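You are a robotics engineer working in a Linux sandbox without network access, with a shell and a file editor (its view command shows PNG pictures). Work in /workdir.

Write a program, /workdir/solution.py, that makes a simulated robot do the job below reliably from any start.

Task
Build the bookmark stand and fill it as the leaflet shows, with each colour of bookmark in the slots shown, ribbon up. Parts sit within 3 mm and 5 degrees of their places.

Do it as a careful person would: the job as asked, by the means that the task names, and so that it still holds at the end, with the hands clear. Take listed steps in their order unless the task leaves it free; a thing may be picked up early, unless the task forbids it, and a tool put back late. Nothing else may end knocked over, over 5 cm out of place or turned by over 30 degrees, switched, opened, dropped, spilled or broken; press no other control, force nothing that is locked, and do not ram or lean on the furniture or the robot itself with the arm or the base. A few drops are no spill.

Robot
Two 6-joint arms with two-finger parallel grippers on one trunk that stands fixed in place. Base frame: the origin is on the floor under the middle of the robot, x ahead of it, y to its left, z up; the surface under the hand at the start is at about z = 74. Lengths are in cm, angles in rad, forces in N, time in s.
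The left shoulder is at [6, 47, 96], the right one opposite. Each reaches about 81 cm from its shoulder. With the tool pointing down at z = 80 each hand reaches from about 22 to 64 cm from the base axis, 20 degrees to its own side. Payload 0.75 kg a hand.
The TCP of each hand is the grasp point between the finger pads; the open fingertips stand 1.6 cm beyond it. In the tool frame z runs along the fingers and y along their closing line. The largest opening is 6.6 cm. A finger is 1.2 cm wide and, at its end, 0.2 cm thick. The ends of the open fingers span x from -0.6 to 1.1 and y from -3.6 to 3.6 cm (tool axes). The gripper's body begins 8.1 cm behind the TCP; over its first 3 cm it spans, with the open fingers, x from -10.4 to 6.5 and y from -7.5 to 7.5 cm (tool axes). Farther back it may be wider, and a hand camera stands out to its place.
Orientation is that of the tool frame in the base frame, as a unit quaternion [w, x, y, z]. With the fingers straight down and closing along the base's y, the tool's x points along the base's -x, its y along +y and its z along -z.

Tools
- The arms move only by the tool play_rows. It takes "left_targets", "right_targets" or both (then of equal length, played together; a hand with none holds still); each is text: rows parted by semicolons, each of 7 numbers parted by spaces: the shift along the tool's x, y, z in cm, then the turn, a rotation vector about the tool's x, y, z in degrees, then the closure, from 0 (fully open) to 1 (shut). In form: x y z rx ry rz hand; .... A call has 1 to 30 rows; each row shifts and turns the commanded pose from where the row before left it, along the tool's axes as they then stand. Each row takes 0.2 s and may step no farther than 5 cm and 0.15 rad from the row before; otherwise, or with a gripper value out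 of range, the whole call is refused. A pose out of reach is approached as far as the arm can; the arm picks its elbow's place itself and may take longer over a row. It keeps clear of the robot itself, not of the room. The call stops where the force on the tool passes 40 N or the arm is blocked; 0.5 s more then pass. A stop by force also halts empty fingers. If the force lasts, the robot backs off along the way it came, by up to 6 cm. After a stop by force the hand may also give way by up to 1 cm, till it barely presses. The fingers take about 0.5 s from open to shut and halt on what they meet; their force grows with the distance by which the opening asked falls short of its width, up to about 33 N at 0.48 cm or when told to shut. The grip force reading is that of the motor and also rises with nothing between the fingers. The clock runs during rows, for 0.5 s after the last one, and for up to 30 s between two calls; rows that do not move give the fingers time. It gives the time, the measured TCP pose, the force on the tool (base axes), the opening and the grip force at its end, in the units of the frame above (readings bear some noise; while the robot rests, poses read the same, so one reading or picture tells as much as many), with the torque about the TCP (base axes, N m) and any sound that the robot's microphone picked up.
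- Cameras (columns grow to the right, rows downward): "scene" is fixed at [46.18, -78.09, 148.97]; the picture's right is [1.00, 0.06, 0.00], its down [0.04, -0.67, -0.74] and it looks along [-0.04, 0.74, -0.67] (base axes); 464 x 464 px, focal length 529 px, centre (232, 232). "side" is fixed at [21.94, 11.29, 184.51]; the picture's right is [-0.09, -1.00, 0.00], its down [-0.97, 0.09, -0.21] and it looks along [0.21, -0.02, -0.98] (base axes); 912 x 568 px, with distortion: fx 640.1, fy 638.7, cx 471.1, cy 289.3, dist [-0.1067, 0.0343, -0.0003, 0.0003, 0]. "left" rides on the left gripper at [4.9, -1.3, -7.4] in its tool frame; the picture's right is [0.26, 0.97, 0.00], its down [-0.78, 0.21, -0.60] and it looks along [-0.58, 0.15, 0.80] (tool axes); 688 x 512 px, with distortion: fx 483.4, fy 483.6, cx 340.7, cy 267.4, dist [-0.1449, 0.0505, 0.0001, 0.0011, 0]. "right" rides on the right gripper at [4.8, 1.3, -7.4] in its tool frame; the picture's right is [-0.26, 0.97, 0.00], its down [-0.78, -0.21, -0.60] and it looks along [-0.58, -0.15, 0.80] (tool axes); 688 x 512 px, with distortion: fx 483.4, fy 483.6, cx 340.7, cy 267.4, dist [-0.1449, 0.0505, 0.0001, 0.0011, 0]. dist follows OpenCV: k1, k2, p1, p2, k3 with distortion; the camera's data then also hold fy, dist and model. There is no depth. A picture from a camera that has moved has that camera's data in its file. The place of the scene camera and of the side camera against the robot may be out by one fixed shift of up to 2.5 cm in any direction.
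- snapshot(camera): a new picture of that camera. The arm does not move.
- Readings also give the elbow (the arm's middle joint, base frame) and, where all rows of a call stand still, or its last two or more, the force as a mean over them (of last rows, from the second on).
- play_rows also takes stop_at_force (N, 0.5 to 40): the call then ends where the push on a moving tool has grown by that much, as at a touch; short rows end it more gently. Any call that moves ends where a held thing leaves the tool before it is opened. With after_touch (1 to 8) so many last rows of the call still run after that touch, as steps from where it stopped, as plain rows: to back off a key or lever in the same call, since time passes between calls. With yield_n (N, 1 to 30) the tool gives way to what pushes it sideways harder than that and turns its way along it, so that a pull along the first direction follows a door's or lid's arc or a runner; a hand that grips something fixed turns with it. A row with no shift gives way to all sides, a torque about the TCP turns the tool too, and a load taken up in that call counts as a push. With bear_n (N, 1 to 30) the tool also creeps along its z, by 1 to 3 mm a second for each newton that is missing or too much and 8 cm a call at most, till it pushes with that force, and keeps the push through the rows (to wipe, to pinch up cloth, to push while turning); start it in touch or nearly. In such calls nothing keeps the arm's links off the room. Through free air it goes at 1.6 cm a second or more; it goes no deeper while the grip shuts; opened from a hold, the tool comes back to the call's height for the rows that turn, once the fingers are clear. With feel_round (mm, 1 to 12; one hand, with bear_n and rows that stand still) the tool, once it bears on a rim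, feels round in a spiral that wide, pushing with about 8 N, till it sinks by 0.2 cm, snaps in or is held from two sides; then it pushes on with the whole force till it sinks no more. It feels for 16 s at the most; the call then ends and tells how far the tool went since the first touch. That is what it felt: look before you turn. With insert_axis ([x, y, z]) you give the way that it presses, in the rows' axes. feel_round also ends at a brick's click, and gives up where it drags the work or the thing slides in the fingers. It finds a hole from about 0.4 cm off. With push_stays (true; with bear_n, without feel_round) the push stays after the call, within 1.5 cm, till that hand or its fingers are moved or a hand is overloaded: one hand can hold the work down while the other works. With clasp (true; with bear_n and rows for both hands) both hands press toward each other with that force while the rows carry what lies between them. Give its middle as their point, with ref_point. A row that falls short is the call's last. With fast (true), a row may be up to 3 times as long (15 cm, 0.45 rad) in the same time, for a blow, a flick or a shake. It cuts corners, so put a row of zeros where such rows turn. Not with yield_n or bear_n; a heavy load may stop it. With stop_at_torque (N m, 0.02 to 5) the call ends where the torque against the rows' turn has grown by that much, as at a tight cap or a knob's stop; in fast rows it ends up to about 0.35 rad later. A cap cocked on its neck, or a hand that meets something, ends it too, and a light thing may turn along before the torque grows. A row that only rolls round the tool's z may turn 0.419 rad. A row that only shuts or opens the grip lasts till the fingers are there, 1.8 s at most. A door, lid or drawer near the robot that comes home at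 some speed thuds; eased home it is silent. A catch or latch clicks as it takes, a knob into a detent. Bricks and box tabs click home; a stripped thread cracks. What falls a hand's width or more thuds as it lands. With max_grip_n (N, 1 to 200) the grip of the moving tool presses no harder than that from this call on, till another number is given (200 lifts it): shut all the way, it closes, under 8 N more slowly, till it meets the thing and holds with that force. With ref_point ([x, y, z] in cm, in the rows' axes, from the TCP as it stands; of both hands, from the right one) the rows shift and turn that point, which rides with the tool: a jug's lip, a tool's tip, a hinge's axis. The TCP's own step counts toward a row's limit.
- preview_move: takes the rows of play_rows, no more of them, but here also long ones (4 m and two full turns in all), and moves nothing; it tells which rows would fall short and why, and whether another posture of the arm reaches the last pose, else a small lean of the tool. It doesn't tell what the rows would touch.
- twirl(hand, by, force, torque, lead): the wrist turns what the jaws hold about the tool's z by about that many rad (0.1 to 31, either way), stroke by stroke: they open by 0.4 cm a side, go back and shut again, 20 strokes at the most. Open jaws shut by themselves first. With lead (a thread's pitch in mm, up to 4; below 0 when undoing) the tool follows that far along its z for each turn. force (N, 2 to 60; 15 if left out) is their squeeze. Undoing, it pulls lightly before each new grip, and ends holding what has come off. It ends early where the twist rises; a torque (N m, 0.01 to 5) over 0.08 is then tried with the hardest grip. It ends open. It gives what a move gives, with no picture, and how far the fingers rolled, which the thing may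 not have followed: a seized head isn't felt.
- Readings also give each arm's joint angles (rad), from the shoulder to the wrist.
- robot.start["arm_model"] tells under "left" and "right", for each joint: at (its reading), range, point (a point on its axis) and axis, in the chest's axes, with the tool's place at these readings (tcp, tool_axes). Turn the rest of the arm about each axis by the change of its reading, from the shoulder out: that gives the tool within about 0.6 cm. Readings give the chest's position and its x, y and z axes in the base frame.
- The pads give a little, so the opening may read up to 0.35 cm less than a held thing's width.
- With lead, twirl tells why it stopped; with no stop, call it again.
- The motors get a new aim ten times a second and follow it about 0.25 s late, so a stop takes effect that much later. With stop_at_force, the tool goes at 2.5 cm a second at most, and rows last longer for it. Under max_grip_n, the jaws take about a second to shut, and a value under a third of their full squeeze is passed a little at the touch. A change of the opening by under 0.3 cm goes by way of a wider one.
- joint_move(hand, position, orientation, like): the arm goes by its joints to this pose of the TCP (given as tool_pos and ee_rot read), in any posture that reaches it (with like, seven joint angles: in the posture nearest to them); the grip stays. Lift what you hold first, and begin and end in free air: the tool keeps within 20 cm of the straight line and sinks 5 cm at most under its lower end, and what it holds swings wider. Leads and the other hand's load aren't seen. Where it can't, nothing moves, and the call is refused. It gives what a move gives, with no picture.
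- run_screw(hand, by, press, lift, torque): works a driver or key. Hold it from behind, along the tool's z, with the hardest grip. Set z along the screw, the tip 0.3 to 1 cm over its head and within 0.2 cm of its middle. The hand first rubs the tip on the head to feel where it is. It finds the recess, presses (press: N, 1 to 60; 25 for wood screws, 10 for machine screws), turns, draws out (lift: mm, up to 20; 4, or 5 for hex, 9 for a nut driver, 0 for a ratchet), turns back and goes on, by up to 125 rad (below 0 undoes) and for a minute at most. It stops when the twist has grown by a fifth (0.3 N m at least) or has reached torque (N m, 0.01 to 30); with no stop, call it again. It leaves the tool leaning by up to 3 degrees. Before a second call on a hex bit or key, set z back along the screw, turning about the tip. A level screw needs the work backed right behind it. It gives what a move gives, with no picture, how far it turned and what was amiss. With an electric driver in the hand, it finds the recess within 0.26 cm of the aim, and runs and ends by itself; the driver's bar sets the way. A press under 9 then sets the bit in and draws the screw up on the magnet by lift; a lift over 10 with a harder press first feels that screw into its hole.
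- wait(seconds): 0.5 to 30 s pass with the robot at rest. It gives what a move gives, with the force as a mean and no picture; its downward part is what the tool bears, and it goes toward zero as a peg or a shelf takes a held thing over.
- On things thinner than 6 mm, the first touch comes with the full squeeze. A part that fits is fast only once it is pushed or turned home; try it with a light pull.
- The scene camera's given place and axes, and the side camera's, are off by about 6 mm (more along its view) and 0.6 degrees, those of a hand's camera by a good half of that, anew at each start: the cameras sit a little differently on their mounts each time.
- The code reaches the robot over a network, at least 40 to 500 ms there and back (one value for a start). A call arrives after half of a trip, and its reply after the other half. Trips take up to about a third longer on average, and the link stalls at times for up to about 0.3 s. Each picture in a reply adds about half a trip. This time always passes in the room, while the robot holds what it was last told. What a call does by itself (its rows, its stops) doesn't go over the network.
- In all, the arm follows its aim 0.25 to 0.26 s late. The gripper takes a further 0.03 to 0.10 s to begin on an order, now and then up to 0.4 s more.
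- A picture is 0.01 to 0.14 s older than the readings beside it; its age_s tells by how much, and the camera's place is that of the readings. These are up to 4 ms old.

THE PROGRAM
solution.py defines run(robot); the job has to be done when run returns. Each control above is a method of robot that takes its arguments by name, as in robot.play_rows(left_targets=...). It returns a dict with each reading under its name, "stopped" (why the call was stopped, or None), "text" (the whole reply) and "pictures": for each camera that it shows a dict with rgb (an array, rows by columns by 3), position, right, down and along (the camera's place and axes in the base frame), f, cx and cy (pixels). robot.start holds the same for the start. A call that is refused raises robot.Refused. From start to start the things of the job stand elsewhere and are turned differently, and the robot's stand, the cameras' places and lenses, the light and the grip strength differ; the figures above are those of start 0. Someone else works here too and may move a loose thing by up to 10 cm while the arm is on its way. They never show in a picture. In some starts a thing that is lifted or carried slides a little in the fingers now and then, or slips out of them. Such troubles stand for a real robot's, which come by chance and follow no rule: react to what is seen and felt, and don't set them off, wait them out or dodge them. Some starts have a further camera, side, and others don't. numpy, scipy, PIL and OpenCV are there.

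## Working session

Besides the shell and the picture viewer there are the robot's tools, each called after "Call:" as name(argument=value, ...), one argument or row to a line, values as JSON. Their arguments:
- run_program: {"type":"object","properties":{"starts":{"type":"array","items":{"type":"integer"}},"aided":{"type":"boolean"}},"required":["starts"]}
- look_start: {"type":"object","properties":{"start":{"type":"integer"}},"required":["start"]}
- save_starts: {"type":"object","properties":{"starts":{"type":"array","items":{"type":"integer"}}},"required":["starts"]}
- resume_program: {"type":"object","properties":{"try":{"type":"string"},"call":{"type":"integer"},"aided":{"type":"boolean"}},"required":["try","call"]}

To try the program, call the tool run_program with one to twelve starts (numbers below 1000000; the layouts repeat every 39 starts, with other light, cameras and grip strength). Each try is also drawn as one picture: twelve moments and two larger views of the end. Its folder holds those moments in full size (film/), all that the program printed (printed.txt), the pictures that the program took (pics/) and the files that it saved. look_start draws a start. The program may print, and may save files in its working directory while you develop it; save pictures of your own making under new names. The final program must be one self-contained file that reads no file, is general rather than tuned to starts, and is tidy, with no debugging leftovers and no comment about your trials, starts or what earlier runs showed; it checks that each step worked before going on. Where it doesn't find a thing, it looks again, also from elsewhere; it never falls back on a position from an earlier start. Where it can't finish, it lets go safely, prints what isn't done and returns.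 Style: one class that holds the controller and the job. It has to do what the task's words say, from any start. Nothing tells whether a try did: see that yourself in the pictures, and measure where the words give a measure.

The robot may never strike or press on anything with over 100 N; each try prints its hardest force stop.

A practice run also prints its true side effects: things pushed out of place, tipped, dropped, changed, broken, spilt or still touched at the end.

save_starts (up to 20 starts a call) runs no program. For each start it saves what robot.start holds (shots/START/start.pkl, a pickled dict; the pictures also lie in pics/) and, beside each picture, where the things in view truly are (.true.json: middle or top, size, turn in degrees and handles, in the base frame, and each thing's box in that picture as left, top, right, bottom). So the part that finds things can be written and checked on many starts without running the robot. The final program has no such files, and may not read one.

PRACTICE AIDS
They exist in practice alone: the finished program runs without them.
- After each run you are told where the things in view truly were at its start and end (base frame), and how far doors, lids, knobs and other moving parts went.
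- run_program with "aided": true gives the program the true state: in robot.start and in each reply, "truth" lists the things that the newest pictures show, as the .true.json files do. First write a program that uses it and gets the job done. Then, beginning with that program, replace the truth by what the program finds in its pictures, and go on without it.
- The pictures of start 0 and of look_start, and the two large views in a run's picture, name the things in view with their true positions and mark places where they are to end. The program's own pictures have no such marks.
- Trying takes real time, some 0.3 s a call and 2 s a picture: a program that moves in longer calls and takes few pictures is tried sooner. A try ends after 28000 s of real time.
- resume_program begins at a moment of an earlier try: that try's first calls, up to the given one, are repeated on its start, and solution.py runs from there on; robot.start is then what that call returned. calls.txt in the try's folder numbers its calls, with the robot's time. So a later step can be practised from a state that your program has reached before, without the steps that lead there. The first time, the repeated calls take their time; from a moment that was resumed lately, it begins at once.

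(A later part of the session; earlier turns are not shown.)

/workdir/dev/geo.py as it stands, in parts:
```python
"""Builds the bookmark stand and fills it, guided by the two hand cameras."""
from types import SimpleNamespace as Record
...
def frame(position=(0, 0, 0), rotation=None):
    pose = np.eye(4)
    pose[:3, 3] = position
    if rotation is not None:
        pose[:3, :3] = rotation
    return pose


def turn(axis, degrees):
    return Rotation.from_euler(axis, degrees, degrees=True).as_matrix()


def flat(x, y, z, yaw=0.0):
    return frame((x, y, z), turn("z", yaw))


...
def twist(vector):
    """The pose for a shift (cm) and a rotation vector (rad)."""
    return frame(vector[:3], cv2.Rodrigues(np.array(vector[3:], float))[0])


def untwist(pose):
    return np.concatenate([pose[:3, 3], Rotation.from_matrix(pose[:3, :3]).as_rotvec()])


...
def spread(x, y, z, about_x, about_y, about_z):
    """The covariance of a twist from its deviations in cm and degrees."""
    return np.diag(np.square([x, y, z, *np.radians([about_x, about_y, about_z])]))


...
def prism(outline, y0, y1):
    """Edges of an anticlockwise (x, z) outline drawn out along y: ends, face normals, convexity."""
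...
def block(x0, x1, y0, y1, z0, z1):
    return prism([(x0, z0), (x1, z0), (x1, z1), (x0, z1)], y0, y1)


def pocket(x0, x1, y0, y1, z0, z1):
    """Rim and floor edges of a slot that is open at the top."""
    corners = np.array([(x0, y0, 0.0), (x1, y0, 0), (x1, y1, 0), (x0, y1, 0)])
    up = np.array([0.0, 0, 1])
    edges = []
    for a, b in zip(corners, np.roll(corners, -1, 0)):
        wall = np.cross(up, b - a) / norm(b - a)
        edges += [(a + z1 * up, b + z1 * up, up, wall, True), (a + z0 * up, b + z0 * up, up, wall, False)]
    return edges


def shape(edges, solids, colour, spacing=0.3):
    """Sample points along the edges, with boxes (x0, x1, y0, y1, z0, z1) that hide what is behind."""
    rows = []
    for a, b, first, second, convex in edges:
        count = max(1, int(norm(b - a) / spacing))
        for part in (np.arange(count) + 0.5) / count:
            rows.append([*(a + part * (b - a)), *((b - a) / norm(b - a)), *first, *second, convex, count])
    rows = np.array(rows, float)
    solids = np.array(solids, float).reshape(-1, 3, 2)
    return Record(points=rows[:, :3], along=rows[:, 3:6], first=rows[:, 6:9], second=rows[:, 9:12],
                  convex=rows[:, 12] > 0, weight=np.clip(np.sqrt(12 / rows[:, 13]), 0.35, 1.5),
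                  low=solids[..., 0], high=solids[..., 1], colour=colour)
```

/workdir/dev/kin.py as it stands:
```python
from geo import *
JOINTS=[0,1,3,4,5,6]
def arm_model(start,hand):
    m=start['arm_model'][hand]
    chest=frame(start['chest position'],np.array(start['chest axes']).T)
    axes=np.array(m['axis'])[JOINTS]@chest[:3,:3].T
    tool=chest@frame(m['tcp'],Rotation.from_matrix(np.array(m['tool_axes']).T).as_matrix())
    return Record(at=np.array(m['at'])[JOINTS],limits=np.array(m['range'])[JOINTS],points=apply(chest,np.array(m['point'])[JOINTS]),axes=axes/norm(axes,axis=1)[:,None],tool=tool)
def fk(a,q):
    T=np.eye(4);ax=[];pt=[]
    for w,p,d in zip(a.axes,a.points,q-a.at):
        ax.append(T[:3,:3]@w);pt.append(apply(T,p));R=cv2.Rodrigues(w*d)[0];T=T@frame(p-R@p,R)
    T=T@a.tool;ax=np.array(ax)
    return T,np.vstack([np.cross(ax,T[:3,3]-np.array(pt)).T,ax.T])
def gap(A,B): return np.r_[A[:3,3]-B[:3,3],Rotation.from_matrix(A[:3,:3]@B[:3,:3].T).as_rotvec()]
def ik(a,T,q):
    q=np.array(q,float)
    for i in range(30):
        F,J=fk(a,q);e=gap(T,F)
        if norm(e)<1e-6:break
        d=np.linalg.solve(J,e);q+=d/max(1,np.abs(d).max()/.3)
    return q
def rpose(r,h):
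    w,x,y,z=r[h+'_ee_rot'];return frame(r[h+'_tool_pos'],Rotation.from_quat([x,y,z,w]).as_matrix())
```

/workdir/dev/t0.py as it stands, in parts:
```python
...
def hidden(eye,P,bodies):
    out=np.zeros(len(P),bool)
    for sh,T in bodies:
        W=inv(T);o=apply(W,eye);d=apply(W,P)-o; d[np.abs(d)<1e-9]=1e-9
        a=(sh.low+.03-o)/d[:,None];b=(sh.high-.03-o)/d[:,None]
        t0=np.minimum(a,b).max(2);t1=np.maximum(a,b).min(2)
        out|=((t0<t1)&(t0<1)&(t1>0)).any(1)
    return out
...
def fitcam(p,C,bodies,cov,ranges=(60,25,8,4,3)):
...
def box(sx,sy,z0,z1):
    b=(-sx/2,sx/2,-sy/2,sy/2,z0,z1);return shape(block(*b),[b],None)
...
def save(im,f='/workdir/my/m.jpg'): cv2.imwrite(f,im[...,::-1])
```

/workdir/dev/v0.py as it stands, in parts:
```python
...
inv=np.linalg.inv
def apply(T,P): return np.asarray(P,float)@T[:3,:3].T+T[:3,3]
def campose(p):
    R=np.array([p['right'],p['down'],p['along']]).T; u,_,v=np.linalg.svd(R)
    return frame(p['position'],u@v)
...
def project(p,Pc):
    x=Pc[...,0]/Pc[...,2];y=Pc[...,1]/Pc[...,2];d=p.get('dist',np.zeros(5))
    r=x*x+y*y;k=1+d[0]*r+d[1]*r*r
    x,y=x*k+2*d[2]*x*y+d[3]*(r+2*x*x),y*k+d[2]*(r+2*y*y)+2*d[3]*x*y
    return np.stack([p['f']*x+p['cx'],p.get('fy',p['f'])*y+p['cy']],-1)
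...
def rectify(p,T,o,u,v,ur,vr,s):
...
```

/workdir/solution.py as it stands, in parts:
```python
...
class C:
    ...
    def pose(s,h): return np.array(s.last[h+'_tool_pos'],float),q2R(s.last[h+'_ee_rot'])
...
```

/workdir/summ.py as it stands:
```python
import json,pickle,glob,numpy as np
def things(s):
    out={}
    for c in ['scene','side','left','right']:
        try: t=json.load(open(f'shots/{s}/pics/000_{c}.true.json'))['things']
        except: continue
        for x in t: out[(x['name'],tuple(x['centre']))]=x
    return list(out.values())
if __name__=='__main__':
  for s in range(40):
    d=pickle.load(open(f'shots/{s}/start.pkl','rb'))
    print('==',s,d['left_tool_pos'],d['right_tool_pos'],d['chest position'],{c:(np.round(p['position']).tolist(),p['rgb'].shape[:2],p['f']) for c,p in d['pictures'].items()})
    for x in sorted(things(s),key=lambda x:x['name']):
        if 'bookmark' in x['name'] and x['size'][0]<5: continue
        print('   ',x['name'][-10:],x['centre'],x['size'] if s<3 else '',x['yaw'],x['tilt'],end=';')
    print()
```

View /workdir/my/m.jpg

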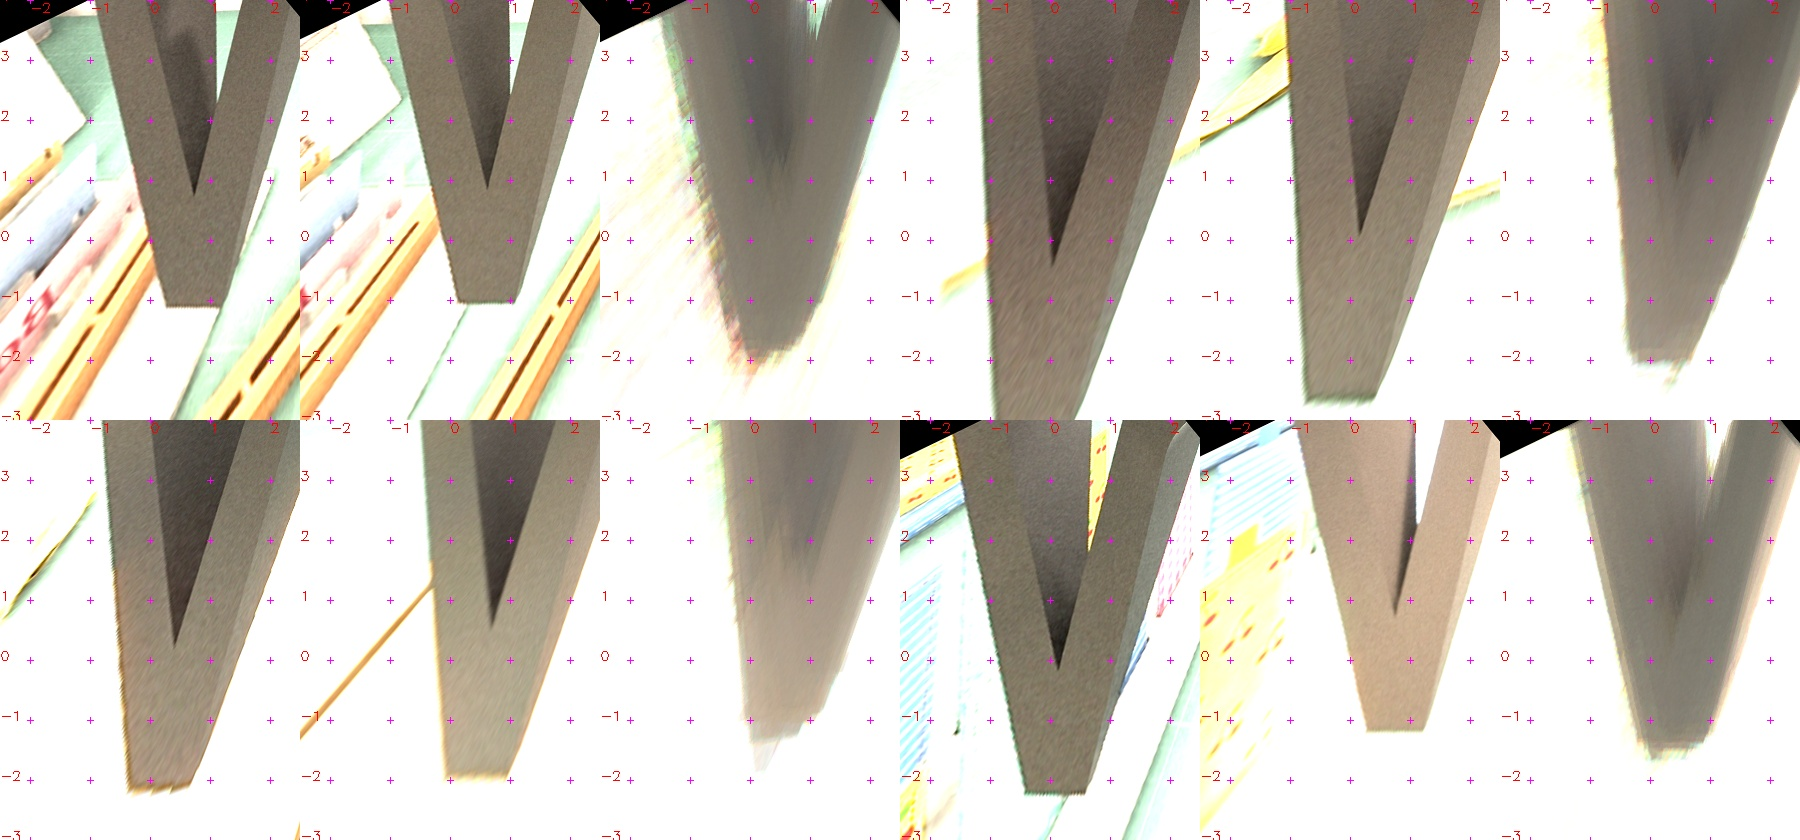

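```bash
cd /workdir/dev; cat >> t0.py <<'E'
def pad(ims):
    w=max(i.shape[1] for i in ims);return np.vstack([np.pad(i,((0,4),(0,w-i.shape[1]),(0,0))) for i in ims])
def hs(ims):
    h=max(i.shape[0] for i in ims);return np.hstack([np.pad(i,((0,h-i.shape[0]),(0,4),(0,0))) for i in ims])
E
cat > a2.py <<'E'
from t0 import *
import pickle
F=pickle.load(open('../my/fit.pkl','rb'))
Y,Z,X=np.array([0,-1,0]),np.array([0,0,1]),np.array([1,0,0])
a=rectify(*F[22],[54.5,27.5,77.8],Y,X,(-14,2),(7.5,11),40)
b=rectify(*F[5],[54.5,27.5,76.0],Y,X,(-9,9),(-1,7),40)
H=flat(53.5,-34.1,74,-90.7)
B=[(box(26,15,0,.8),H)]
for i in range(4):
  for j in(-4.5,4.5): B.append((box(4.5,.3,0,14),H@flat((i-1.5)*5.8,j,1)))
for k in (9,10,11):
    p,C=F[k];C,q,_=fitcam(p,C,B,spread(.7,.7,.7,3,3,3),(8,4,3));print(q);F[k]=(p,C)
c=rectify(*F[10],apply(H,[0,-4.75,0]),H[:3,0],Z,(-12,-5),(13,17),60)
d=rectify(*F[11],apply(H,[0,0,3.2]),H[:3,0],H[:3,1],(-13,13),(-7,7),30)
e=rectify(*F[10],apply(H,[0,0,3.2]),H[:3,0],H[:3,1],(-13,-4),(-7,-2),60)
s=pickle.load(open('../shots/0/start.pkl','rb'));p=s['pictures']['side']
B+=[(box(28,22,0,.8),flat(54.5,27.5,74,-90)),(box(25.6,13,0,1.4),flat(49.9,-6.3,74,-161))]
C,q,_=fitcam(p,campose(p),B,spread(1.5,1.5,1.5,.6,.6,.6));print(q)
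f=rectify(p,C,[0,0,74],Y*10,X*10,(-7,7),(1,11),50)
p2=s['pictures']['scene'];C2,q,_=fitcam(p2,campose(p2),B,spread(1.5,1.5,1.5,.6,.6,.6));print(q)
g=rectify(p2,C2,[0,8,0],X*10,Z*10,(5.5,9.5),(7,11),110)
save(pad([hs([a,b]),hs([pad([c,e]),d]),hs([f,g])]))
E
python3 a2.py
```

```text
0.4228310502283105
0.461864406779661
0.38527519656897785
0.6246418338108882
0.6256931608133087
```

View /workdir/my/m.jpg

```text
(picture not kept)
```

```bash
cd /workdir/dev
cat > parts.py <<'E'
from geo import *
#---
TABLE = 74.0
BASE_TOP = 1.4
SIDE_X = 11.2
SLOTS = (-7.65, -2.55, 2.55, 7.65)
SLOT_FLOOR = 0.4


def base_shape():
    edges = block(-12.8, 12.8, -6.5, 6.5, 0, BASE_TOP)
    solids = [(-10.86, 10.86, -6.5, 6.5, 0, BASE_TOP), (-12.8, 12.8, -6.5, -3.54, 0, BASE_TOP),
              (-12.8, 12.8, 3.54, 6.5, 0, BASE_TOP), (11.66, 12.8, -6.5, 6.5, 0, BASE_TOP),
              (-12.8, -11.66, -6.5, 6.5, 0, BASE_TOP)]
    for x in (-SIDE_X, SIDE_X):
        edges += rim(x - 0.34, x + 0.34, -3.54, 3.54, BASE_TOP - 0.13)
    return shape(edges, solids, "pine")


def side_shape():
    def notch(middle, half, floor, top):
        return [(middle + half + 0.12, top), (middle + half, top - 0.12), (middle + half, floor),
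                (middle - half, floor), (middle - half, top - 0.12), (middle - half - 0.12, top)]

    outline = [(-6.4, 0), (-3.5, 0), (-3.5, -1), (3.5, -1), (3.5, 0), (6.4, 0), (6.4, 5.3), (6.1, 5.6),
               *notch(5.4, 0.25, 4.2, 5.6), *notch(3.4, 1.25, 4.8, 5.6), (1.3, 5.6), (0.2, 2.4),
               *notch(-2.2, 1.25, 1.6, 2.4), *notch(-5.4, 0.25, 1.2, 2.4), (-6.1, 2.4), (-6.4, 2.1)]
    columns = [(-6.4, 6.4, 0, 1.2), (-3.5, 3.5, -1, 1.6), (-6.4, -5.65, 0, 2.25), (-5.15, -3.45, 0, 2.33),
               (-0.95, 6.4, 0, 2.33), (0.82, 6.4, 0, 4.2), (1.05, 5.15, 0, 4.8), (1.3, 2.15, 0, 5.53),
               (4.65, 5.15, 0, 5.53), (5.65, 6.4, 0, 5.35)]
    return shape(prism(outline, -0.3, 0.3), [(a, b, -0.3, 0.3, c, d) for a, b, c, d in columns], "ply", 0.2)


def notched(half, height, depth):
    """Edges and boxes of a cross piece with a notch for each side."""
    outline = [(-12.6, 0)]
    for x in (-SIDE_X, SIDE_X):
        outline += [(x - 0.47, 0), (x - 0.35, 0.12), (x - 0.35, depth),
                    (x + 0.35, depth), (x + 0.35, 0.12), (x + 0.47, 0)]
    outline += [(12.6, 0), (12.6, height), (-12.6, height)]
    spans = [(-12.6, 12.6, depth), (-10.8, 10.8, 0), (11.6, 12.6, 0), (-12.6, -11.6, 0)]
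    return prism(outline, -half, half), [(a, b, -half, half, z, height) for a, b, z in spans]


def rail_shape():
    edges, _ = notched(1.2, 2.2, 0.8)
    solids = notched(1.2, 2.0, 0.8)[1] + [(-12.6, 12.6, 0.33, 1.2, 0.8, 2.2), (-12.6, 12.6, -1.2, -0.33, 0.8, 2.2)]
    for x in SLOTS:
        edges += rim(x - 2.3, x + 2.3, -0.2, 0.2, 2.07)
    return shape(edges, solids, "orange")


def bookmark_shape(colour):
    edges = block(-2.25, 2.25, -0.15, 0.15, 0, 14) + block(-0.5, 0.5, -0.05, 0.05, 13.9, 15.4)
    return shape(edges, [(-2.25, 2.25, -0.15, 0.15, 0, 14), (-0.5, 0.5, -0.05, 0.05, 14, 15.4)], colour)


def blocks_shape(solids):
    return shape([edge for solid in solids for edge in block(*solid)], solids, "white", 0.4)


def rack_shape():
    clips = [(x - 1, x + 1, y + d - 0.3, y + d + 0.3, 0.8, 2.0)
             for x in (-7, 7) for y in (0.8, 5.0) for d in (-0.58, 0.58)]
    return blocks_shape([(-14, 14, -11, 11, 0, 0.8), (-12.7, 12.7, 8.3, 10.5, 0.8, 3.8)] + clips)


def holder_shape():
    return blocks_shape([(-13, 13, -7.5, 7.5, 0, 1.0)]
                        + [(-11.8, 11.8, y - 0.8, y + 0.8, 1.0, 3.2) for y in (-4.5, 4.5)])
E
python3 - <<'E'
import re
s=open('geo.py').read()
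a=s.index('def pocket');b=s.index('def shape')
s=s[:a]+'''def rim(x0, x1, y0, y1, z):
    """The edges round the mouth of a slot."""
    corners = np.array([(x0, y0, z), (x1, y0, z), (x1, y1, z), (x0, y1, z)], float)
    up = np.array([0.0, 0, 1])
    return [(a, b, up, np.cross(up, b - a) / norm(b - a), True) for a, b in zip(corners, np.roll(corners, -1, 0))]


'''+s[b:]
open('geo.py','w').write(s)
E
cat > truth.py <<'E'
import sys;sys.path.insert(0,'/workdir')
from parts import *
SH={'bookmark stand base':(base_shape(),.7),'stepped side':(side_shape(),2.3),'slotted rail':(rail_shape(),1.1),'pink sign':(shape(*notched(.2,4,1),'rose'),2),'blue back board':(shape(*notched(.2,5.6,1),'sky'),2.8),'bookmark holder':(holder_shape(),1.6),'wood parts board':(rack_shape(),1.9)}
for c in('green','pink','yellow','blue'): SH[c+' bookmark']=(bookmark_shape(c),7.7)
def bodies(t):
    t=[x for x in t if x['name'] in SH];N=[x['name'] for x in t]
    B=[(SH[x['name']][0],flat(*x['centre'],x['yaw'])@flat(0,0,-SH[x['name']][1])) for x in t]
    if 'wood parts board' not in N and 'blue back board' in N: B.append((SH['wood parts board'][0],B[N.index('blue back board')][1]@flat(0,-5,-.8)))
    bm=[x for x in t if x['name'].endswith(' bookmark')]
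    if 'bookmark holder' not in N and len(bm)==8: B.append((SH['bookmark holder'][0],flat(*np.mean([x['centre'][:2] for x in bm],0)-[.07,0],74,bm[0]['yaw'])))
    return B
E
cat > a5.py <<'E'
from t0 import *
from truth import *
from kin import *
from summ import things
import pickle
rng=np.random.default_rng(0);out=[]
for s in range(40):
    d=pickle.load(open(f'shots/{s}/start.pkl','rb'));B=bodies(things(s))
    for h in('left','right'):
        p=d['pictures'][h];C0=campose(p)
        if d[h+'_tool_pos'][1]<-50: continue
        C,q,S=fitcam(p,C0,B,spread(.7,.7,.7,3,3,3));col={}
        for sh,T in B+[(Record(low=np.array([[25,-50,-.1]]),high=np.array([[64,50,0]]),colour='mat'),flat(0,0,74))]:
            n=600;k=rng.integers(len(sh.low),size=n)*(sh.colour!='white');u=rng.uniform(.1,.9,(n,3));u[np.arange(n),rng.integers(3,size=n)]=rng.integers(2,size=n)
            P=apply(T,sh.low[k]+u*(sh.high-sh.low)[k]);P=P[~hidden(C[:3,3],P,B)];Pc=apply(inv(C),P);Pc=Pc[np.abs(Pc[:,:2]).max(1)<Pc[:,2]];uv=np.rint(project(p,Pc)).astype(int)
            uv=uv[(uv>=0).all(1)&(uv<[688,512]).all(1)];uv=uv[p['mask'][uv[:,1],uv[:,0]]==0]
            col.setdefault(sh.colour,[]).extend(cv2.blur(p['rgb'],(3,3))[uv[:,1],uv[:,0]])
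        out.append(dict(s=s,h=h,C=C,q=q,col=col,err=gap(C@inv(C0)@rpose(d,h),rpose(d,h))))
pickle.dump(out,open('my/col.pkl','wb'))
E
cd ..; export OMP_NUM_THREADS=1; time PYTHONPATH=dev python3 dev/a5.py; cat > dev/a6.py <<'E'
import pickle,numpy as np,cv2
np.set_printoptions(linewidth=200,suppress=True,precision=2)
o=pickle.load(open('my/col.pkl','rb'));print(np.sort([x['q'] for x in o]));o=[x for x in o if x['q']>.5]
E=np.array([x['err'] for x in o])*[1,1,1,57.3,57.3,57.3];print(E.mean(0),E.std(0),np.abs(E).max(0))
im=np.full((700,1500,3),255,np.uint8)
cs=dict(mat=(0,120,0),white=(128,128,128),pine=(230,190,100),ply=(120,70,0),orange=(255,100,0),rose=(255,150,200),sky=(100,180,255),green=(0,230,180),pink=(255,0,100),yellow=(220,220,0),blue=(0,0,200))
for c in cs:
    M=np.array([np.median(x['col'][c],0) for x in o if len(x['col'].get(c,[]))>10]);print(c,len(M),M.min(0),np.median(M,0),M.max(0))
    for x in o:
        v=np.array(x['col'].get(c,[]),float)
        if len(v)<10: continue
        v=v[np.random.permutation(len(v))[:40]]
        for k,ref in enumerate([np.ones(3),np.median(x['col']['mat'],0)/[112,140,120]]):
            l=np.log((v+1)/ref)
            for a,b in zip(l[:,0]-l[:,1],l[:,2]-l[:,1]): cv2.circle(im,(int(280+750*k+400*a),int(200-400*b)),1,cs[c][::-1],-1)
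for k in(0,1):
  for a in np.arange(-.6,1.1,.2):
    for b in np.arange(-1.2,.5,.2): cv2.drawMarker(im,(int(280+750*k+400*a),int(200-400*b)),(0,0,0),0,14 if abs(a)+abs(b)<.01 else 4)
cv2.imwrite('my/m.png',im)
E
python3 dev/a6.py
```

```text
Traceback (most recent call last):
  File "/workdir/dev/a5.py", line 1, in <module>
    from t0 import *
  File "/workdir/dev/t0.py", line 1, in <module>
    from geo import *
  File "/workdir/dev/geo.py", line 4, in <module>
    import cv2
ModuleNotFoundError: No module named 'cv2'

real	0m0.045s
user	0m0.032s
sys	0m0.012s
Traceback (most recent call last):
  File "/workdir/dev/a6.py", line 3, in <module>
    o=pickle.load(open('my/col.pkl','rb'));print(np.sort([x['q'] for x in o]));o=[x for x in o if x['q']>.5]
                  ~~~~^^^^^^^^^^^^^^^^^^^
FileNotFoundError: [Errno 2] No such file or directory: 'my/col.pkl'
```

View /workdir/my/m.png

```text
The path /workdir/my/m.png does not exist. Please provide a valid path.
```

```bash
cd /workdir; export OMP_NUM_THREADS=1; time python3 dev/a5.py; python3 dev/a6.py
```

```text
[0.4  0.45 0.45 0.48 0.5  0.5  0.51 0.51 0.52 0.52 0.52 0.53 0.54 0.54 0.55 0.55 0.56 0.61 0.65 0.69 0.69 0.69 0.69 0.7  0.7  0.7  0.71 0.72 0.72 0.72 0.73 0.73 0.73 0.73 0.73 0.73 0.74 0.74 0.74
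 0.75 0.76 0.76 0.77 0.77 0.78 0.78 0.78 0.79 0.79 0.79 0.79 0.79 0.8  0.8  0.81 0.81 0.82 0.82]
[ 0.02  0.03  0.32 -0.33 -0.13  0.03] [0.39 0.44 0.37 2.11 1.73 2.55] [0.75 0.93 1.18 4.5  4.29 6.83]
mat 52 [ 90. 114.  94.] [118.  143.  125.5] [180. 232. 217.]
white 52 [105. 107. 100.] [152.   156.75 138.5 ] [193. 199. 188.]
pine 51 [87.  77.5 53.5] [149. 130.  90.] [254.  220.  166.5]
ply 40 [107.  93.  64.] [147.25 123.    88.  ] [190. 160. 111.]
orange 40 [109.  83.  54.] [143.25 104.25  72.  ] [178.  143.  102.5]
rose 40 [155. 136. 124.] [199.25 168.5  158.75] [251. 224. 214.]
sky 40 [112.5 112.  115. ] [147.5 155.  160. ] [207.5 208.  211. ]
green 12 [ 92. 138. 118.] [123.5 171.5 147.5] [160. 217. 202.]
pink 12 [144.  101.5  92. ] [193.  130.5 134. ] [247. 176. 190.]
yellow 12 [158. 140.  76.] [205.  178.5  91. ] [249. 224. 118.]
blue 12 [ 81. 109. 126.] [ 99. 128. 144.] [124.  167.5 194.5]
real	1m28.416s
user	1m19.729s
sys	0m9.223s
```

View /workdir/my/m.png

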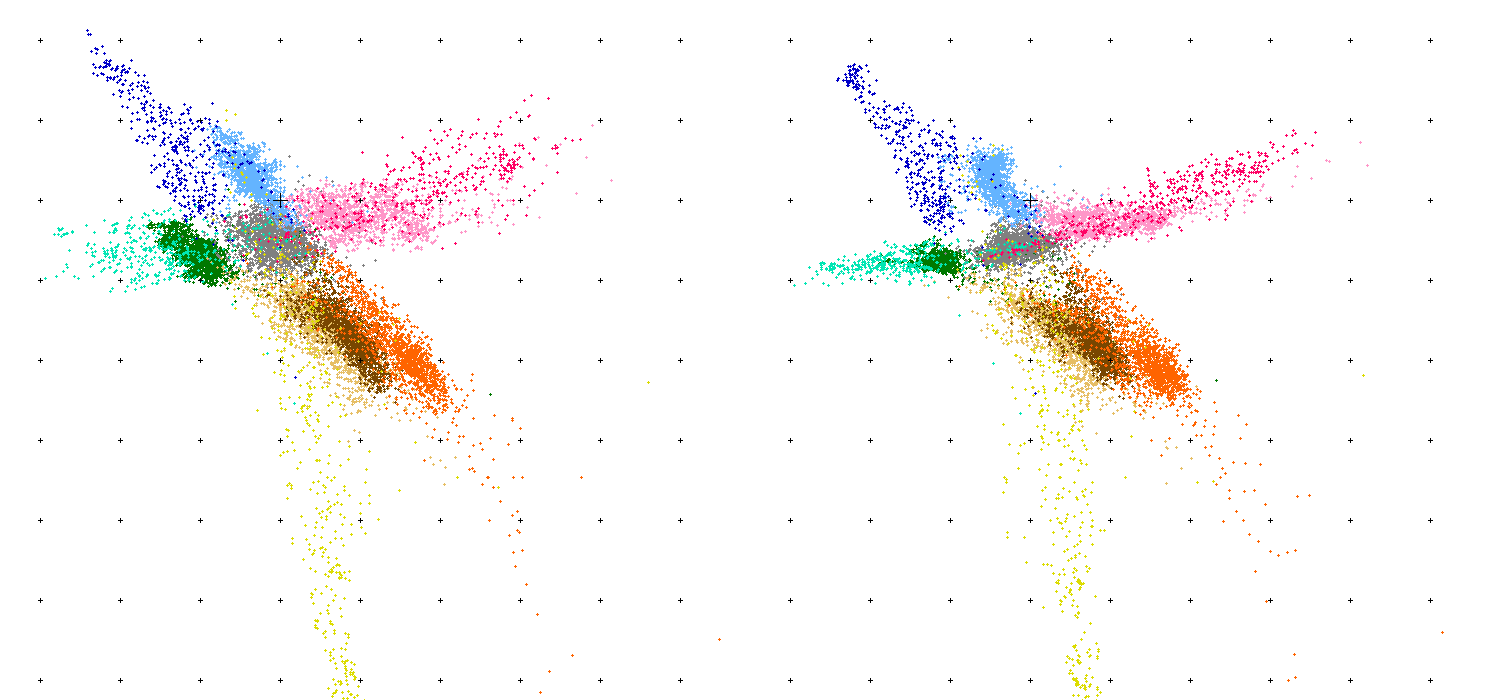

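```bash
cd /workdir/dev; cat > arm.py <<'E'
from geo import *
#---
# ---------------------------------------------------------------- arm kinematics

DOWN = np.diag([-1.0, 1, -1])
STRETCHED = turn("y", -90) @ DOWN
JOINT_LOW = np.array([-2.9, -1.7, 0.25, -2.9, 0.2, -2.95])
JOINT_HIGH = np.array([2.9, 1.17, 2.6, 2.9, 2.12, 2.95])


def arm_links(start, hand):
    """Shoulder and link lengths of an arm that yaws, pitches twice and ends in a roll-pitch-roll wrist."""
    model = start["arm_model"][hand]
    shoulder, elbow, wrist = np.array(model["point"])[[1, 3, 5]]
    upper = elbow - shoulder
    out = np.sign(upper[:2] @ (wrist - shoulder)[:2]) * norm(upper[:2])
    return Record(shoulder=shoulder + start["chest position"], upper=norm(upper), fore=norm(wrist - elbow),
                  hand=norm(model["tcp"] - wrist), crook=np.arctan2(out, upper[2]) - model["at"][1])


def forward(links, angles):
    """The tool's pose, its Jacobian in tool axes, and the joints' places."""
    rotation, point, axes, points = np.eye(3), links.shoulder, [], []
    upper = links.upper * np.array([np.sin(links.crook), 0, np.cos(links.crook)])
    none = np.zeros(3)
    for axis, angle, link in zip((2, 1, 1, 0, 1, 0), angles,
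                                 (none, upper, (links.fore, 0, 0), none, none, (links.hand, 0, 0))):
        axes.append(rotation[:, axis])
        points.append(point)
        rotation = rotation @ cv2.Rodrigues(np.eye(3)[axis] * angle)[0]
        point = point + rotation @ link
    rotation, axes, points = rotation @ STRETCHED, np.array(axes), np.array(points)
    jacobian = np.hstack([np.cross(axes, point - points) @ rotation, axes @ rotation]).T
    return frame(point, rotation), jacobian, points


def inverse(links, pose):
    """Joint angles with the elbow up; beyond the arm's reach the elbow comes out straight."""
    wrist = pose[:3, 3] - links.hand * pose[:3, 2] - links.shoulder
    bend = np.arccos(np.clip((wrist @ wrist - links.upper ** 2 - links.fore ** 2)
                             / (2 * links.upper * links.fore), -1, 1))
    lean = (np.arctan2(norm(wrist[:2]), wrist[2])
            - np.arctan2(links.fore * np.sin(bend), links.upper + links.fore * np.cos(bend)))
    heading = np.arctan2(wrist[1], wrist[0])
    forearm = Rotation.from_euler("ZY", [heading, lean + bend - np.pi / 2]).as_matrix()
    rest = Rotation.from_matrix(forearm.T @ pose[:3, :3] @ STRETCHED.T).as_euler("XYX")
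    return np.array([heading, lean - links.crook, bend + links.crook - np.pi / 2, *rest])
E
python3 - <<'E'
from arm import *
from kin import rpose
import pickle
for s in (0,3,7):
  d=pickle.load(open(f'../shots/{s}/start.pkl','rb'))
  for h in('left','right'):
    L=arm_links(d,h);q=inverse(L,rpose(d,h));print(L,q.round(3),d[h+'_joint angles'],np.abs(forward(L,q)[0]-rpose(d,h)).max())
E
cat > exp1.py <<'E'
import sys,pickle;sys.path.insert(0,'/workdir/dev')
from arm import *
from kin import rpose,gap
np.set_printoptions(linewidth=200,suppress=True,precision=2)
class C:
    def __init__(s,robot):
        s.r=robot;s.last=robot.start;s.log=[];s.moves=[]
        s.a={h:Record(L=arm_links(robot.start,h),cmd=rpose(robot.start,h),grip=0,band=np.array([4,13,10,3,3,5])*1e-3,bias=np.zeros(6)) for h in('left','right')}
    def play(s,h,cmds,**kw):
        a=s.a[h];rows=[]
        for T in cmds:
            d=untwist(inv(a.cmd)@T);a.cmd=T;rows.append(' '.join('%.4f'%v for v in [*d[:3],*np.degrees(d[3:]),a.grip]))
        for k in range(0,len(rows),30): s.last=s.r.play_rows(**{h+'_targets':';'.join(rows[k:k+30])},**kw)
        if s.last['stopped'] or not s.last['text'].startswith('clock') or not s.last['text'].endswith(']]'): print('TEXT',s.last['stopped'],[l for l in s.last['text'].split('\n') if not l.startswith(('left_','right_','chest'))])
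    def go(s,h,T,ff=True,step=3,hold=0,**kw):
        a=s.a[h];A=rpose(s.last,h);g=gap(T,A);n=int(max(norm(g[:3])/step,norm(g[3:])/.08))+2
        u=(1-np.cos(np.pi*np.arange(n+1)/n))/2
        Q=np.array([inverse(a.L,frame(A[:3,3]+g[:3]*t,twist(g*t)[:3,:3]@A[:3,:3])) for t in u])
        lead=inverse(a.L,a.cmd)-Q[0];cm=[];l0=lead.copy();ref=Q[0].copy()
        for q in Q[1:]:
            m=np.abs(q-ref)>4e-4;lead=np.where(m,a.bias+np.sign(q-ref)*a.band*ff,lead);ref=np.where(m,q,ref);cm.append(forward(a.L,q+lead)[0])
        s.play(h,cm+[cm[-1]]*hold,**kw)
        s.moves.append(dict(h=h,q0=Q[0],want=Q[-1],l0=l0,lead=lead,got=inverse(a.L,rpose(s.last,h)),err=gap(rpose(s.last,h),T),g=g,F=s.last[h+'_contact_force'],M=s.last[h+'_wrist_torque']))
    def snap(s,c,tag):
        r=s.r.snapshot(camera=c);s.log.append(dict(tag=tag,c=c,p=r['pictures'][c],truth=r['truth'],r={k:v for k,v in s.last.items() if k not in('truth','pictures')}))
def ori(yaw,tilt=0,roll=0): return turn('z',yaw)@turn('y',-tilt)@turn('x',roll)@DOWN
def run(robot):
    c=C(robot);rng=np.random.default_rng(1)
    try:
        home={'left':frame([30,35,102],ori(0)),'right':frame([30,-35,102],ori(0))}
        for h in home:
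            c.last=robot.joint_move(hand=h,position=home[h][:3,3].tolist(),orientation=[0,0,1,0]);c.a[h].cmd=home[h];print('jm',gap(rpose(c.last,h),home[h]))
        for h in home:
            n=0
            while n<18:
                tgt=np.array([48,rng.uniform(5,40) if h=='left' else rng.uniform(-20,12),76]);R=ori(rng.uniform(-130,40)*(1 if h=='left' else -1),rng.uniform(-20,30),rng.uniform(-20,20))
                look=R@[-.58,.15 if h=='left' else -.15,.8];z=rng.uniform(97,106)+7;cam=tgt+look*(z-76)/look[2];T=frame(cam-R@[4.9,0,-7.4],R);q=inverse(c.a[h].L,T)
                if (q+[0,0,1.57,0,0,0]<JOINT_LOW).any() or (q+[0,0,1.57,0,0,0]>JOINT_HIGH).any() or T[0,3]<20 or T[0,3]>56 or abs(T[1,3])>48 or abs(q[5])>1.7: continue
                c.go(h,T);c.snap(h,'cal');n+=1
            T=frame([36,20,100],ori(-60)) if h=='left' else frame([30,-3,100],ori(50))
            c.go(h,T);T[2,3]=84;c.go(h,T);c.snap(h,'micro')
            for i in range(40):
                T=T@twist(rng.normal(size=6)*[1,1,1,.03,.03,.03]*rng.choice([.08,.15,.4]));c.go(h,T)
                if i<14:c.snap(h,'micro')
            T[2,3]=102;c.go(h,T);c.go(h,home[h])
            T=frame([27,-2,100],ori(-90,0)) if h=='left' else frame([36,-48,100],ori(0,-10))
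            c.go(h,T);T[2,3]=82;c.go(h,T)
            for g in(0,.4,.7,1,0):
                c.a[h].grip=g;c.go(h,T,hold=3);c.snap(h,'finger');print(g,c.last[h+'_opening'],c.last[h+'_finger_force'])
            T[2,3]=102;c.go(h,T);c.go(h,home[h])
        c.go('left',frame([36,8,100],ori(0)));c.go('right',frame([36,-20,106],ori(90,50)));c.snap('right','body')
        c.go('left',frame([36,8,100],ori(-90)));c.snap('right','body');c.a['left'].grip=1;c.go('left',frame([36,8,100],ori(-90)),hold=3);c.snap('right','body')
        c.go('right',home['right'])
        c.go('left',frame([36,23,100],ori(-90)));c.go('left',frame([36,23,76.4],ori(-90)));c.go('left',frame([33,6,76.4],ori(-90)),step=.6);c.go('left',frame([33,8,95],ori(-90)))
    finally:
        pickle.dump((c.log,c.moves,{h:a.L for h,a in c.a.items()},robot.start['truth']),open('log.pkl','wb'))
E
cp exp1.py ../solution.py
```

```text
namespace(shoulder=array([ 6., 47., 96.]), upper=np.float64(30.58605074212753), fore=np.float64(29.99565801912003), hand=np.float64(19.975207132843455), crook=np.float64(0.19583077823758777)) [-0.889  0.21  -0.267  0.     1.651 -0.887] [0.89, 0.209, 0.0, 1.304, 0.0, 1.651, 0.887] 1.4210854715202004e-14
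namespace(shoulder=array([  6., -47.,  96.]), upper=np.float64(30.588483126824055), fore=np.float64(29.993822697348865), hand=np.float64(19.974979349175808), crook=np.float64(0.19592843186313502)) [ 7.400e-01  2.450e-01 -1.630e-01 -1.000e-03  1.512e+00  7.340e-01] [0.738, 0.244, 0.0, 1.407, 0.0, 1.511, 0.733] 3.552713678800501e-15
namespace(shoulder=array([ 6.  , 46.99, 96.01]), upper=np.float64(30.58726205465275), fore=np.float64(30.004701298296574), hand=np.float64(19.97423089883563), crook=np.float64(0.19583908881265388)) [-0.908  0.302 -0.32   0.     1.608 -0.904] [0.908, 0.304, 0.0, 1.25, 0.002, 1.609, 0.902] 7.105427357601002e-15
namespace(shoulder=array([  6.  , -47.01,  96.01]), upper=np.float64(30.584108618692813), fore=np.float64(29.99274245546746), hand=np.float64(19.97685410669057), crook=np.float64(0.1960376691269101)) [-8.010e-01  3.100e-02 -3.700e-02  1.000e-03  1.604e+00 -7.970e-01] [-0.801, 0.031, 0.0, 1.534, 0.0, 1.604, -0.799] 1.4210854715202004e-14
namespace(shoulder=array([ 5.99, 46.98, 95.99]), upper=np.float64(30.58361325939105), fore=np.float64(30.008742059606565), hand=np.float64(19.974255931072875), crook=np.float64(0.19578221273398533)) [-8.780e-01  1.340e-01 -2.090e-01  1.000e-03  1.666e+00 -8.710e-01] [0.878, 0.134, 0.0, 1.361, 0.0, 1.667, 0.873] 1.4210854715202004e-14
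namespace(shoulder=array([  5.99, -47.02,  95.99]), upper=np.float64(30.590442952007084), fore=np.float64(30.000913319430794), hand=np.float64(19.96717806801953), crook=np.float64(0.19606198558647286)) [-6.080e-01  6.400e-02  2.200e-01 -1.000e-03  1.313e+00 -6.060e-01] [-0.609, 0.065, 0.0, 1.791, -0.002, 1.314, -0.607] 1.4210854715202004e-14
```

Call:
run_program(
  starts=[18,57],
  aided=true,
)

```text
start 18: the program crashed; ended at 316 s after 233 calls; force stops 1, the hardest at 41 N; side effects: none; picture: runs/006_start18/film.png
truly, at the start (base frame, cm): bookmark stand base middle [41.6, 10.8, 74.7], turned -19.0 degrees; stepped side middle [58.9, 49.7, 80.1], turned -90.0 degrees; stepped side middle [58.9, 35.3, 80.1], turned -90.0 degrees; slotted rail middle [40.3, 42.5, 75.9], turned -90.0 degrees; slotted rail middle [45.7, 42.5, 75.9], turned -90.0 degrees; pink sign middle [50.3, 42.5, 76.8], turned -90.0 degrees; blue back board middle [54.5, 42.5, 77.6], turned -90.0 degrees; green bookmark middle [53.3, -20.4, 82.7], turned -86.0 degrees; pink bookmark middle [44.7, -26.7, 82.7], turned -86.0 degrees; yellow bookmark middle [43.3, -9.4, 82.7], turned -86.0 degrees; blue bookmark middle [52.7, -14.6, 82.7], turned -86.0 degrees; yellow bookmark middle [53.7, -26.1, 82.7], turned -86.0 degrees; blue bookmark middle [44.4, -20.9, 82.7], turned -86.0 degrees; green bookmark middle [44.0, -15.2, 82.7], turned -86.0 degrees; pink bookmark middle [52.6, -8.8, 82.7], turned -86.0 degrees; wood parts board middle [49.5, 42.5, 75.9], turned -90.0 degrees
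truly, at the end (base frame, cm): bookmark stand base middle [41.6, 10.8, 74.7], turned -19.0 degrees; stepped side middle [58.9, 49.7, 80.1], turned -90.0 degrees; stepped side middle [58.9, 35.3, 80.1], turned -90.0 degrees; slotted rail middle [40.3, 42.5, 75.9], turned -90.0 degrees; slotted rail middle [45.7, 42.5, 75.9], turned -90.0 degrees; pink sign middle [50.3, 42.5, 76.8], turned -90.0 degrees; blue back board middle [54.5, 42.5, 77.6], turned -90.0 degrees; green bookmark middle [53.3, -20.4, 82.7], turned -86.0 degrees; pink bookmark middle [44.7, -26.7, 82.7], turned -86.0 degrees; yellow bookmark middle [43.3, -9.4, 82.7], turned -86.0 degrees; blue bookmark middle [52.7, -14.6, 82.7], turned -86.0 degrees; yellow bookmark middle [53.7, -26.1, 82.7], turned -86.0 degrees; blue bookmark middle [44.4, -20.9, 82.7], turned -86.0 degrees; green bookmark middle [44.0, -15.2, 82.7], turned -86.0 degrees; pink bookmark middle [52.6, -8.8, 82.7], turned -86.0 degrees; wood parts board middle [49.5, 42.5, 75.9], turned -90.0 degrees
jm [ 0.01 -0.18 -0.39  0.01  0.02 -0.  ]
jm [ 0.03 -0.07 -0.46 -0.01  0.02  0.  ]
0 6.61 0.0
0.4 4.0 0.0
0.7 1.99 0.1
1 0.0 25.9
0 6.61 0.1
0 6.61 0.1
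0.4 4.0 0.1
0.7 1.99 0.0
1 0.0 26.1
0 6.61 0.1
TEXT None ['clock: 315.8', "left joints allow a turn about the tool's z of: [2.094, -3.84]", 'stops so far: 1, the hardest at 41 N']
Traceback (most recent call last):
  File "solution.py", line 54, in run
    c.go('left',frame([36,23,100],ori(-90)));c.go('left',frame([36,23,76.4],ori(-90)));c.go('left',frame([33,6,76.4],ori(-90)),step=.6);c.go('left',frame([33,8,95],ori(-90)))
                                                                                                                                        ~~~~^^^^^^^^^^^^^^^^^^^^^^^^^^^^^^^^^^
  File "solution.py", line 22, in go
    s.play(h,cm+[cm[-1]]*hold,**kw)
    ~~~~~~^^^^^^^^^^^^^^^^^^^^^^^^^
  File "solution.py", line 13, in play
    for k in range(0,len(rows),30): s.last=s.r.play_rows(**{h+'_targets':';'.join(rows[k:k+30])},**kw)
                                           ~~~~~~~~~~~~~^^^^^^^^^^^^^^^^^^^^^^^^^^^^^^^^^^^^^^^^^^^^^^
Refused: row 1 steps farther than a row can; nothing moved

start 57: the program crashed; ended at 321 s after 233 calls; force stops 1, the hardest at 40 N; side effects: none; picture: runs/006_start57/film.png
truly, at the start (base frame, cm): bookmark stand base middle [41.6, 10.8, 74.7], turned -19.0 degrees; stepped side middle [58.9, 49.7, 80.1], turned -90.0 degrees; stepped side middle [58.9, 35.3, 80.1], turned -90.0 degrees; slotted rail middle [40.3, 42.5, 75.9], turned -90.0 degrees; slotted rail middle [45.7, 42.5, 75.9], turned -90.0 degrees; pink sign middle [50.3, 42.5, 76.8], turned -90.0 degrees; blue back board middle [54.5, 42.5, 77.6], turned -90.0 degrees; green bookmark middle [53.3, -20.4, 82.7], turned -86.0 degrees; pink bookmark middle [44.7, -26.7, 82.7], turned -86.0 degrees; yellow bookmark middle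 [43.3, -9.4, 82.7], turned -86.0 degrees; blue bookmark middle [52.7, -14.6, 82.7], turned -86.0 degrees; yellow bookmark middle [53.7, -26.1, 82.7], turned -86.0 degrees; blue bookmark middle [44.4, -20.9, 82.7], turned -86.0 degrees; green bookmark middle [44.0, -15.2, 82.7], turned -86.0 degrees; pink bookmark middle [52.6, -8.8, 82.7], turned -86.0 degrees; bookmark holder middle [48.5, -17.8, 75.6], turned -86.0 degrees
truly, at the end (base frame, cm): bookmark stand base middle [41.6, 10.8, 74.7], turned -19.0 degrees; stepped side middle [58.9, 49.7, 80.1], turned -90.0 degrees; stepped side middle [58.9, 35.3, 80.1], turned -90.0 degrees; slotted rail middle [40.3, 42.5, 75.9], turned -90.0 degrees; slotted rail middle [45.7, 42.5, 75.9], turned -90.0 degrees; pink sign middle [50.3, 42.5, 76.8], turned -90.0 degrees; blue back board middle [54.5, 42.5, 77.6], turned -90.0 degrees; green bookmark middle [53.3, -20.4, 82.7], turned -86.0 degrees; pink bookmark middle [44.7, -26.7, 82.7], turned -86.0 degrees; yellow bookmark middle [43.3, -9.4, 82.7], turned -86.0 degrees; blue bookmark middle [52.7, -14.6, 82.7], turned -86.0 degrees; yellow bookmark middle [53.7, -26.1, 82.7], turned -86.0 degrees; blue bookmark middle [44.4, -20.9, 82.7], turned -86.0 degrees; green bookmark middle [44.0, -15.2, 82.7], turned -86.0 degrees; pink bookmark middle [52.6, -8.8, 82.7], turned -86.0 degrees; wood parts board middle [49.5, 42.5, 75.9], turned -90.0 degrees
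jm [ 0.16  0.11 -0.37  0.01  0.02  0.  ]
jm [-0.06  0.15 -0.47 -0.01  0.02 -0.  ]
0 6.6 0.0
0.4 4.0 0.1
0.7 2.0 0.1
1 0.0 25.7
0 6.6 0.2
0 6.6 0.1
0.4 4.0 0.2
0.7 2.0 0.1
1 0.0 26.2
0 6.6 0.0
TEXT None ['clock: 321.0', "left joints allow a turn about the tool's z of: [2.094, -3.84]", 'stops so far: 1, the hardest at 40 N']
Traceback (most recent call last):
  File "solution.py", line 54, in run
    c.go('left',frame([36,23,100],ori(-90)));c.go('left',frame([36,23,76.4],ori(-90)));c.go('left',frame([33,6,76.4],ori(-90)),step=.6);c.go('left',frame([33,8,95],ori(-90)))
                                                                                                                                        ~~~~^^^^^^^^^^^^^^^^^^^^^^^^^^^^^^^^^^
  File "solution.py", line 22, in go
    s.play(h,cm+[cm[-1]]*hold,**kw)
    ~~~~~~^^^^^^^^^^^^^^^^^^^^^^^^^
  File "solution.py", line 13, in play
    for k in range(0,len(rows),30): s.last=s.r.play_rows(**{h+'_targets':';'.join(rows[k:k+30])},**kw)
                                           ~~~~~~~~~~~~~^^^^^^^^^^^^^^^^^^^^^^^^^^^^^^^^^^^^^^^^^^^^^^
Refused: row 1 steps farther than a row can; nothing moved
```

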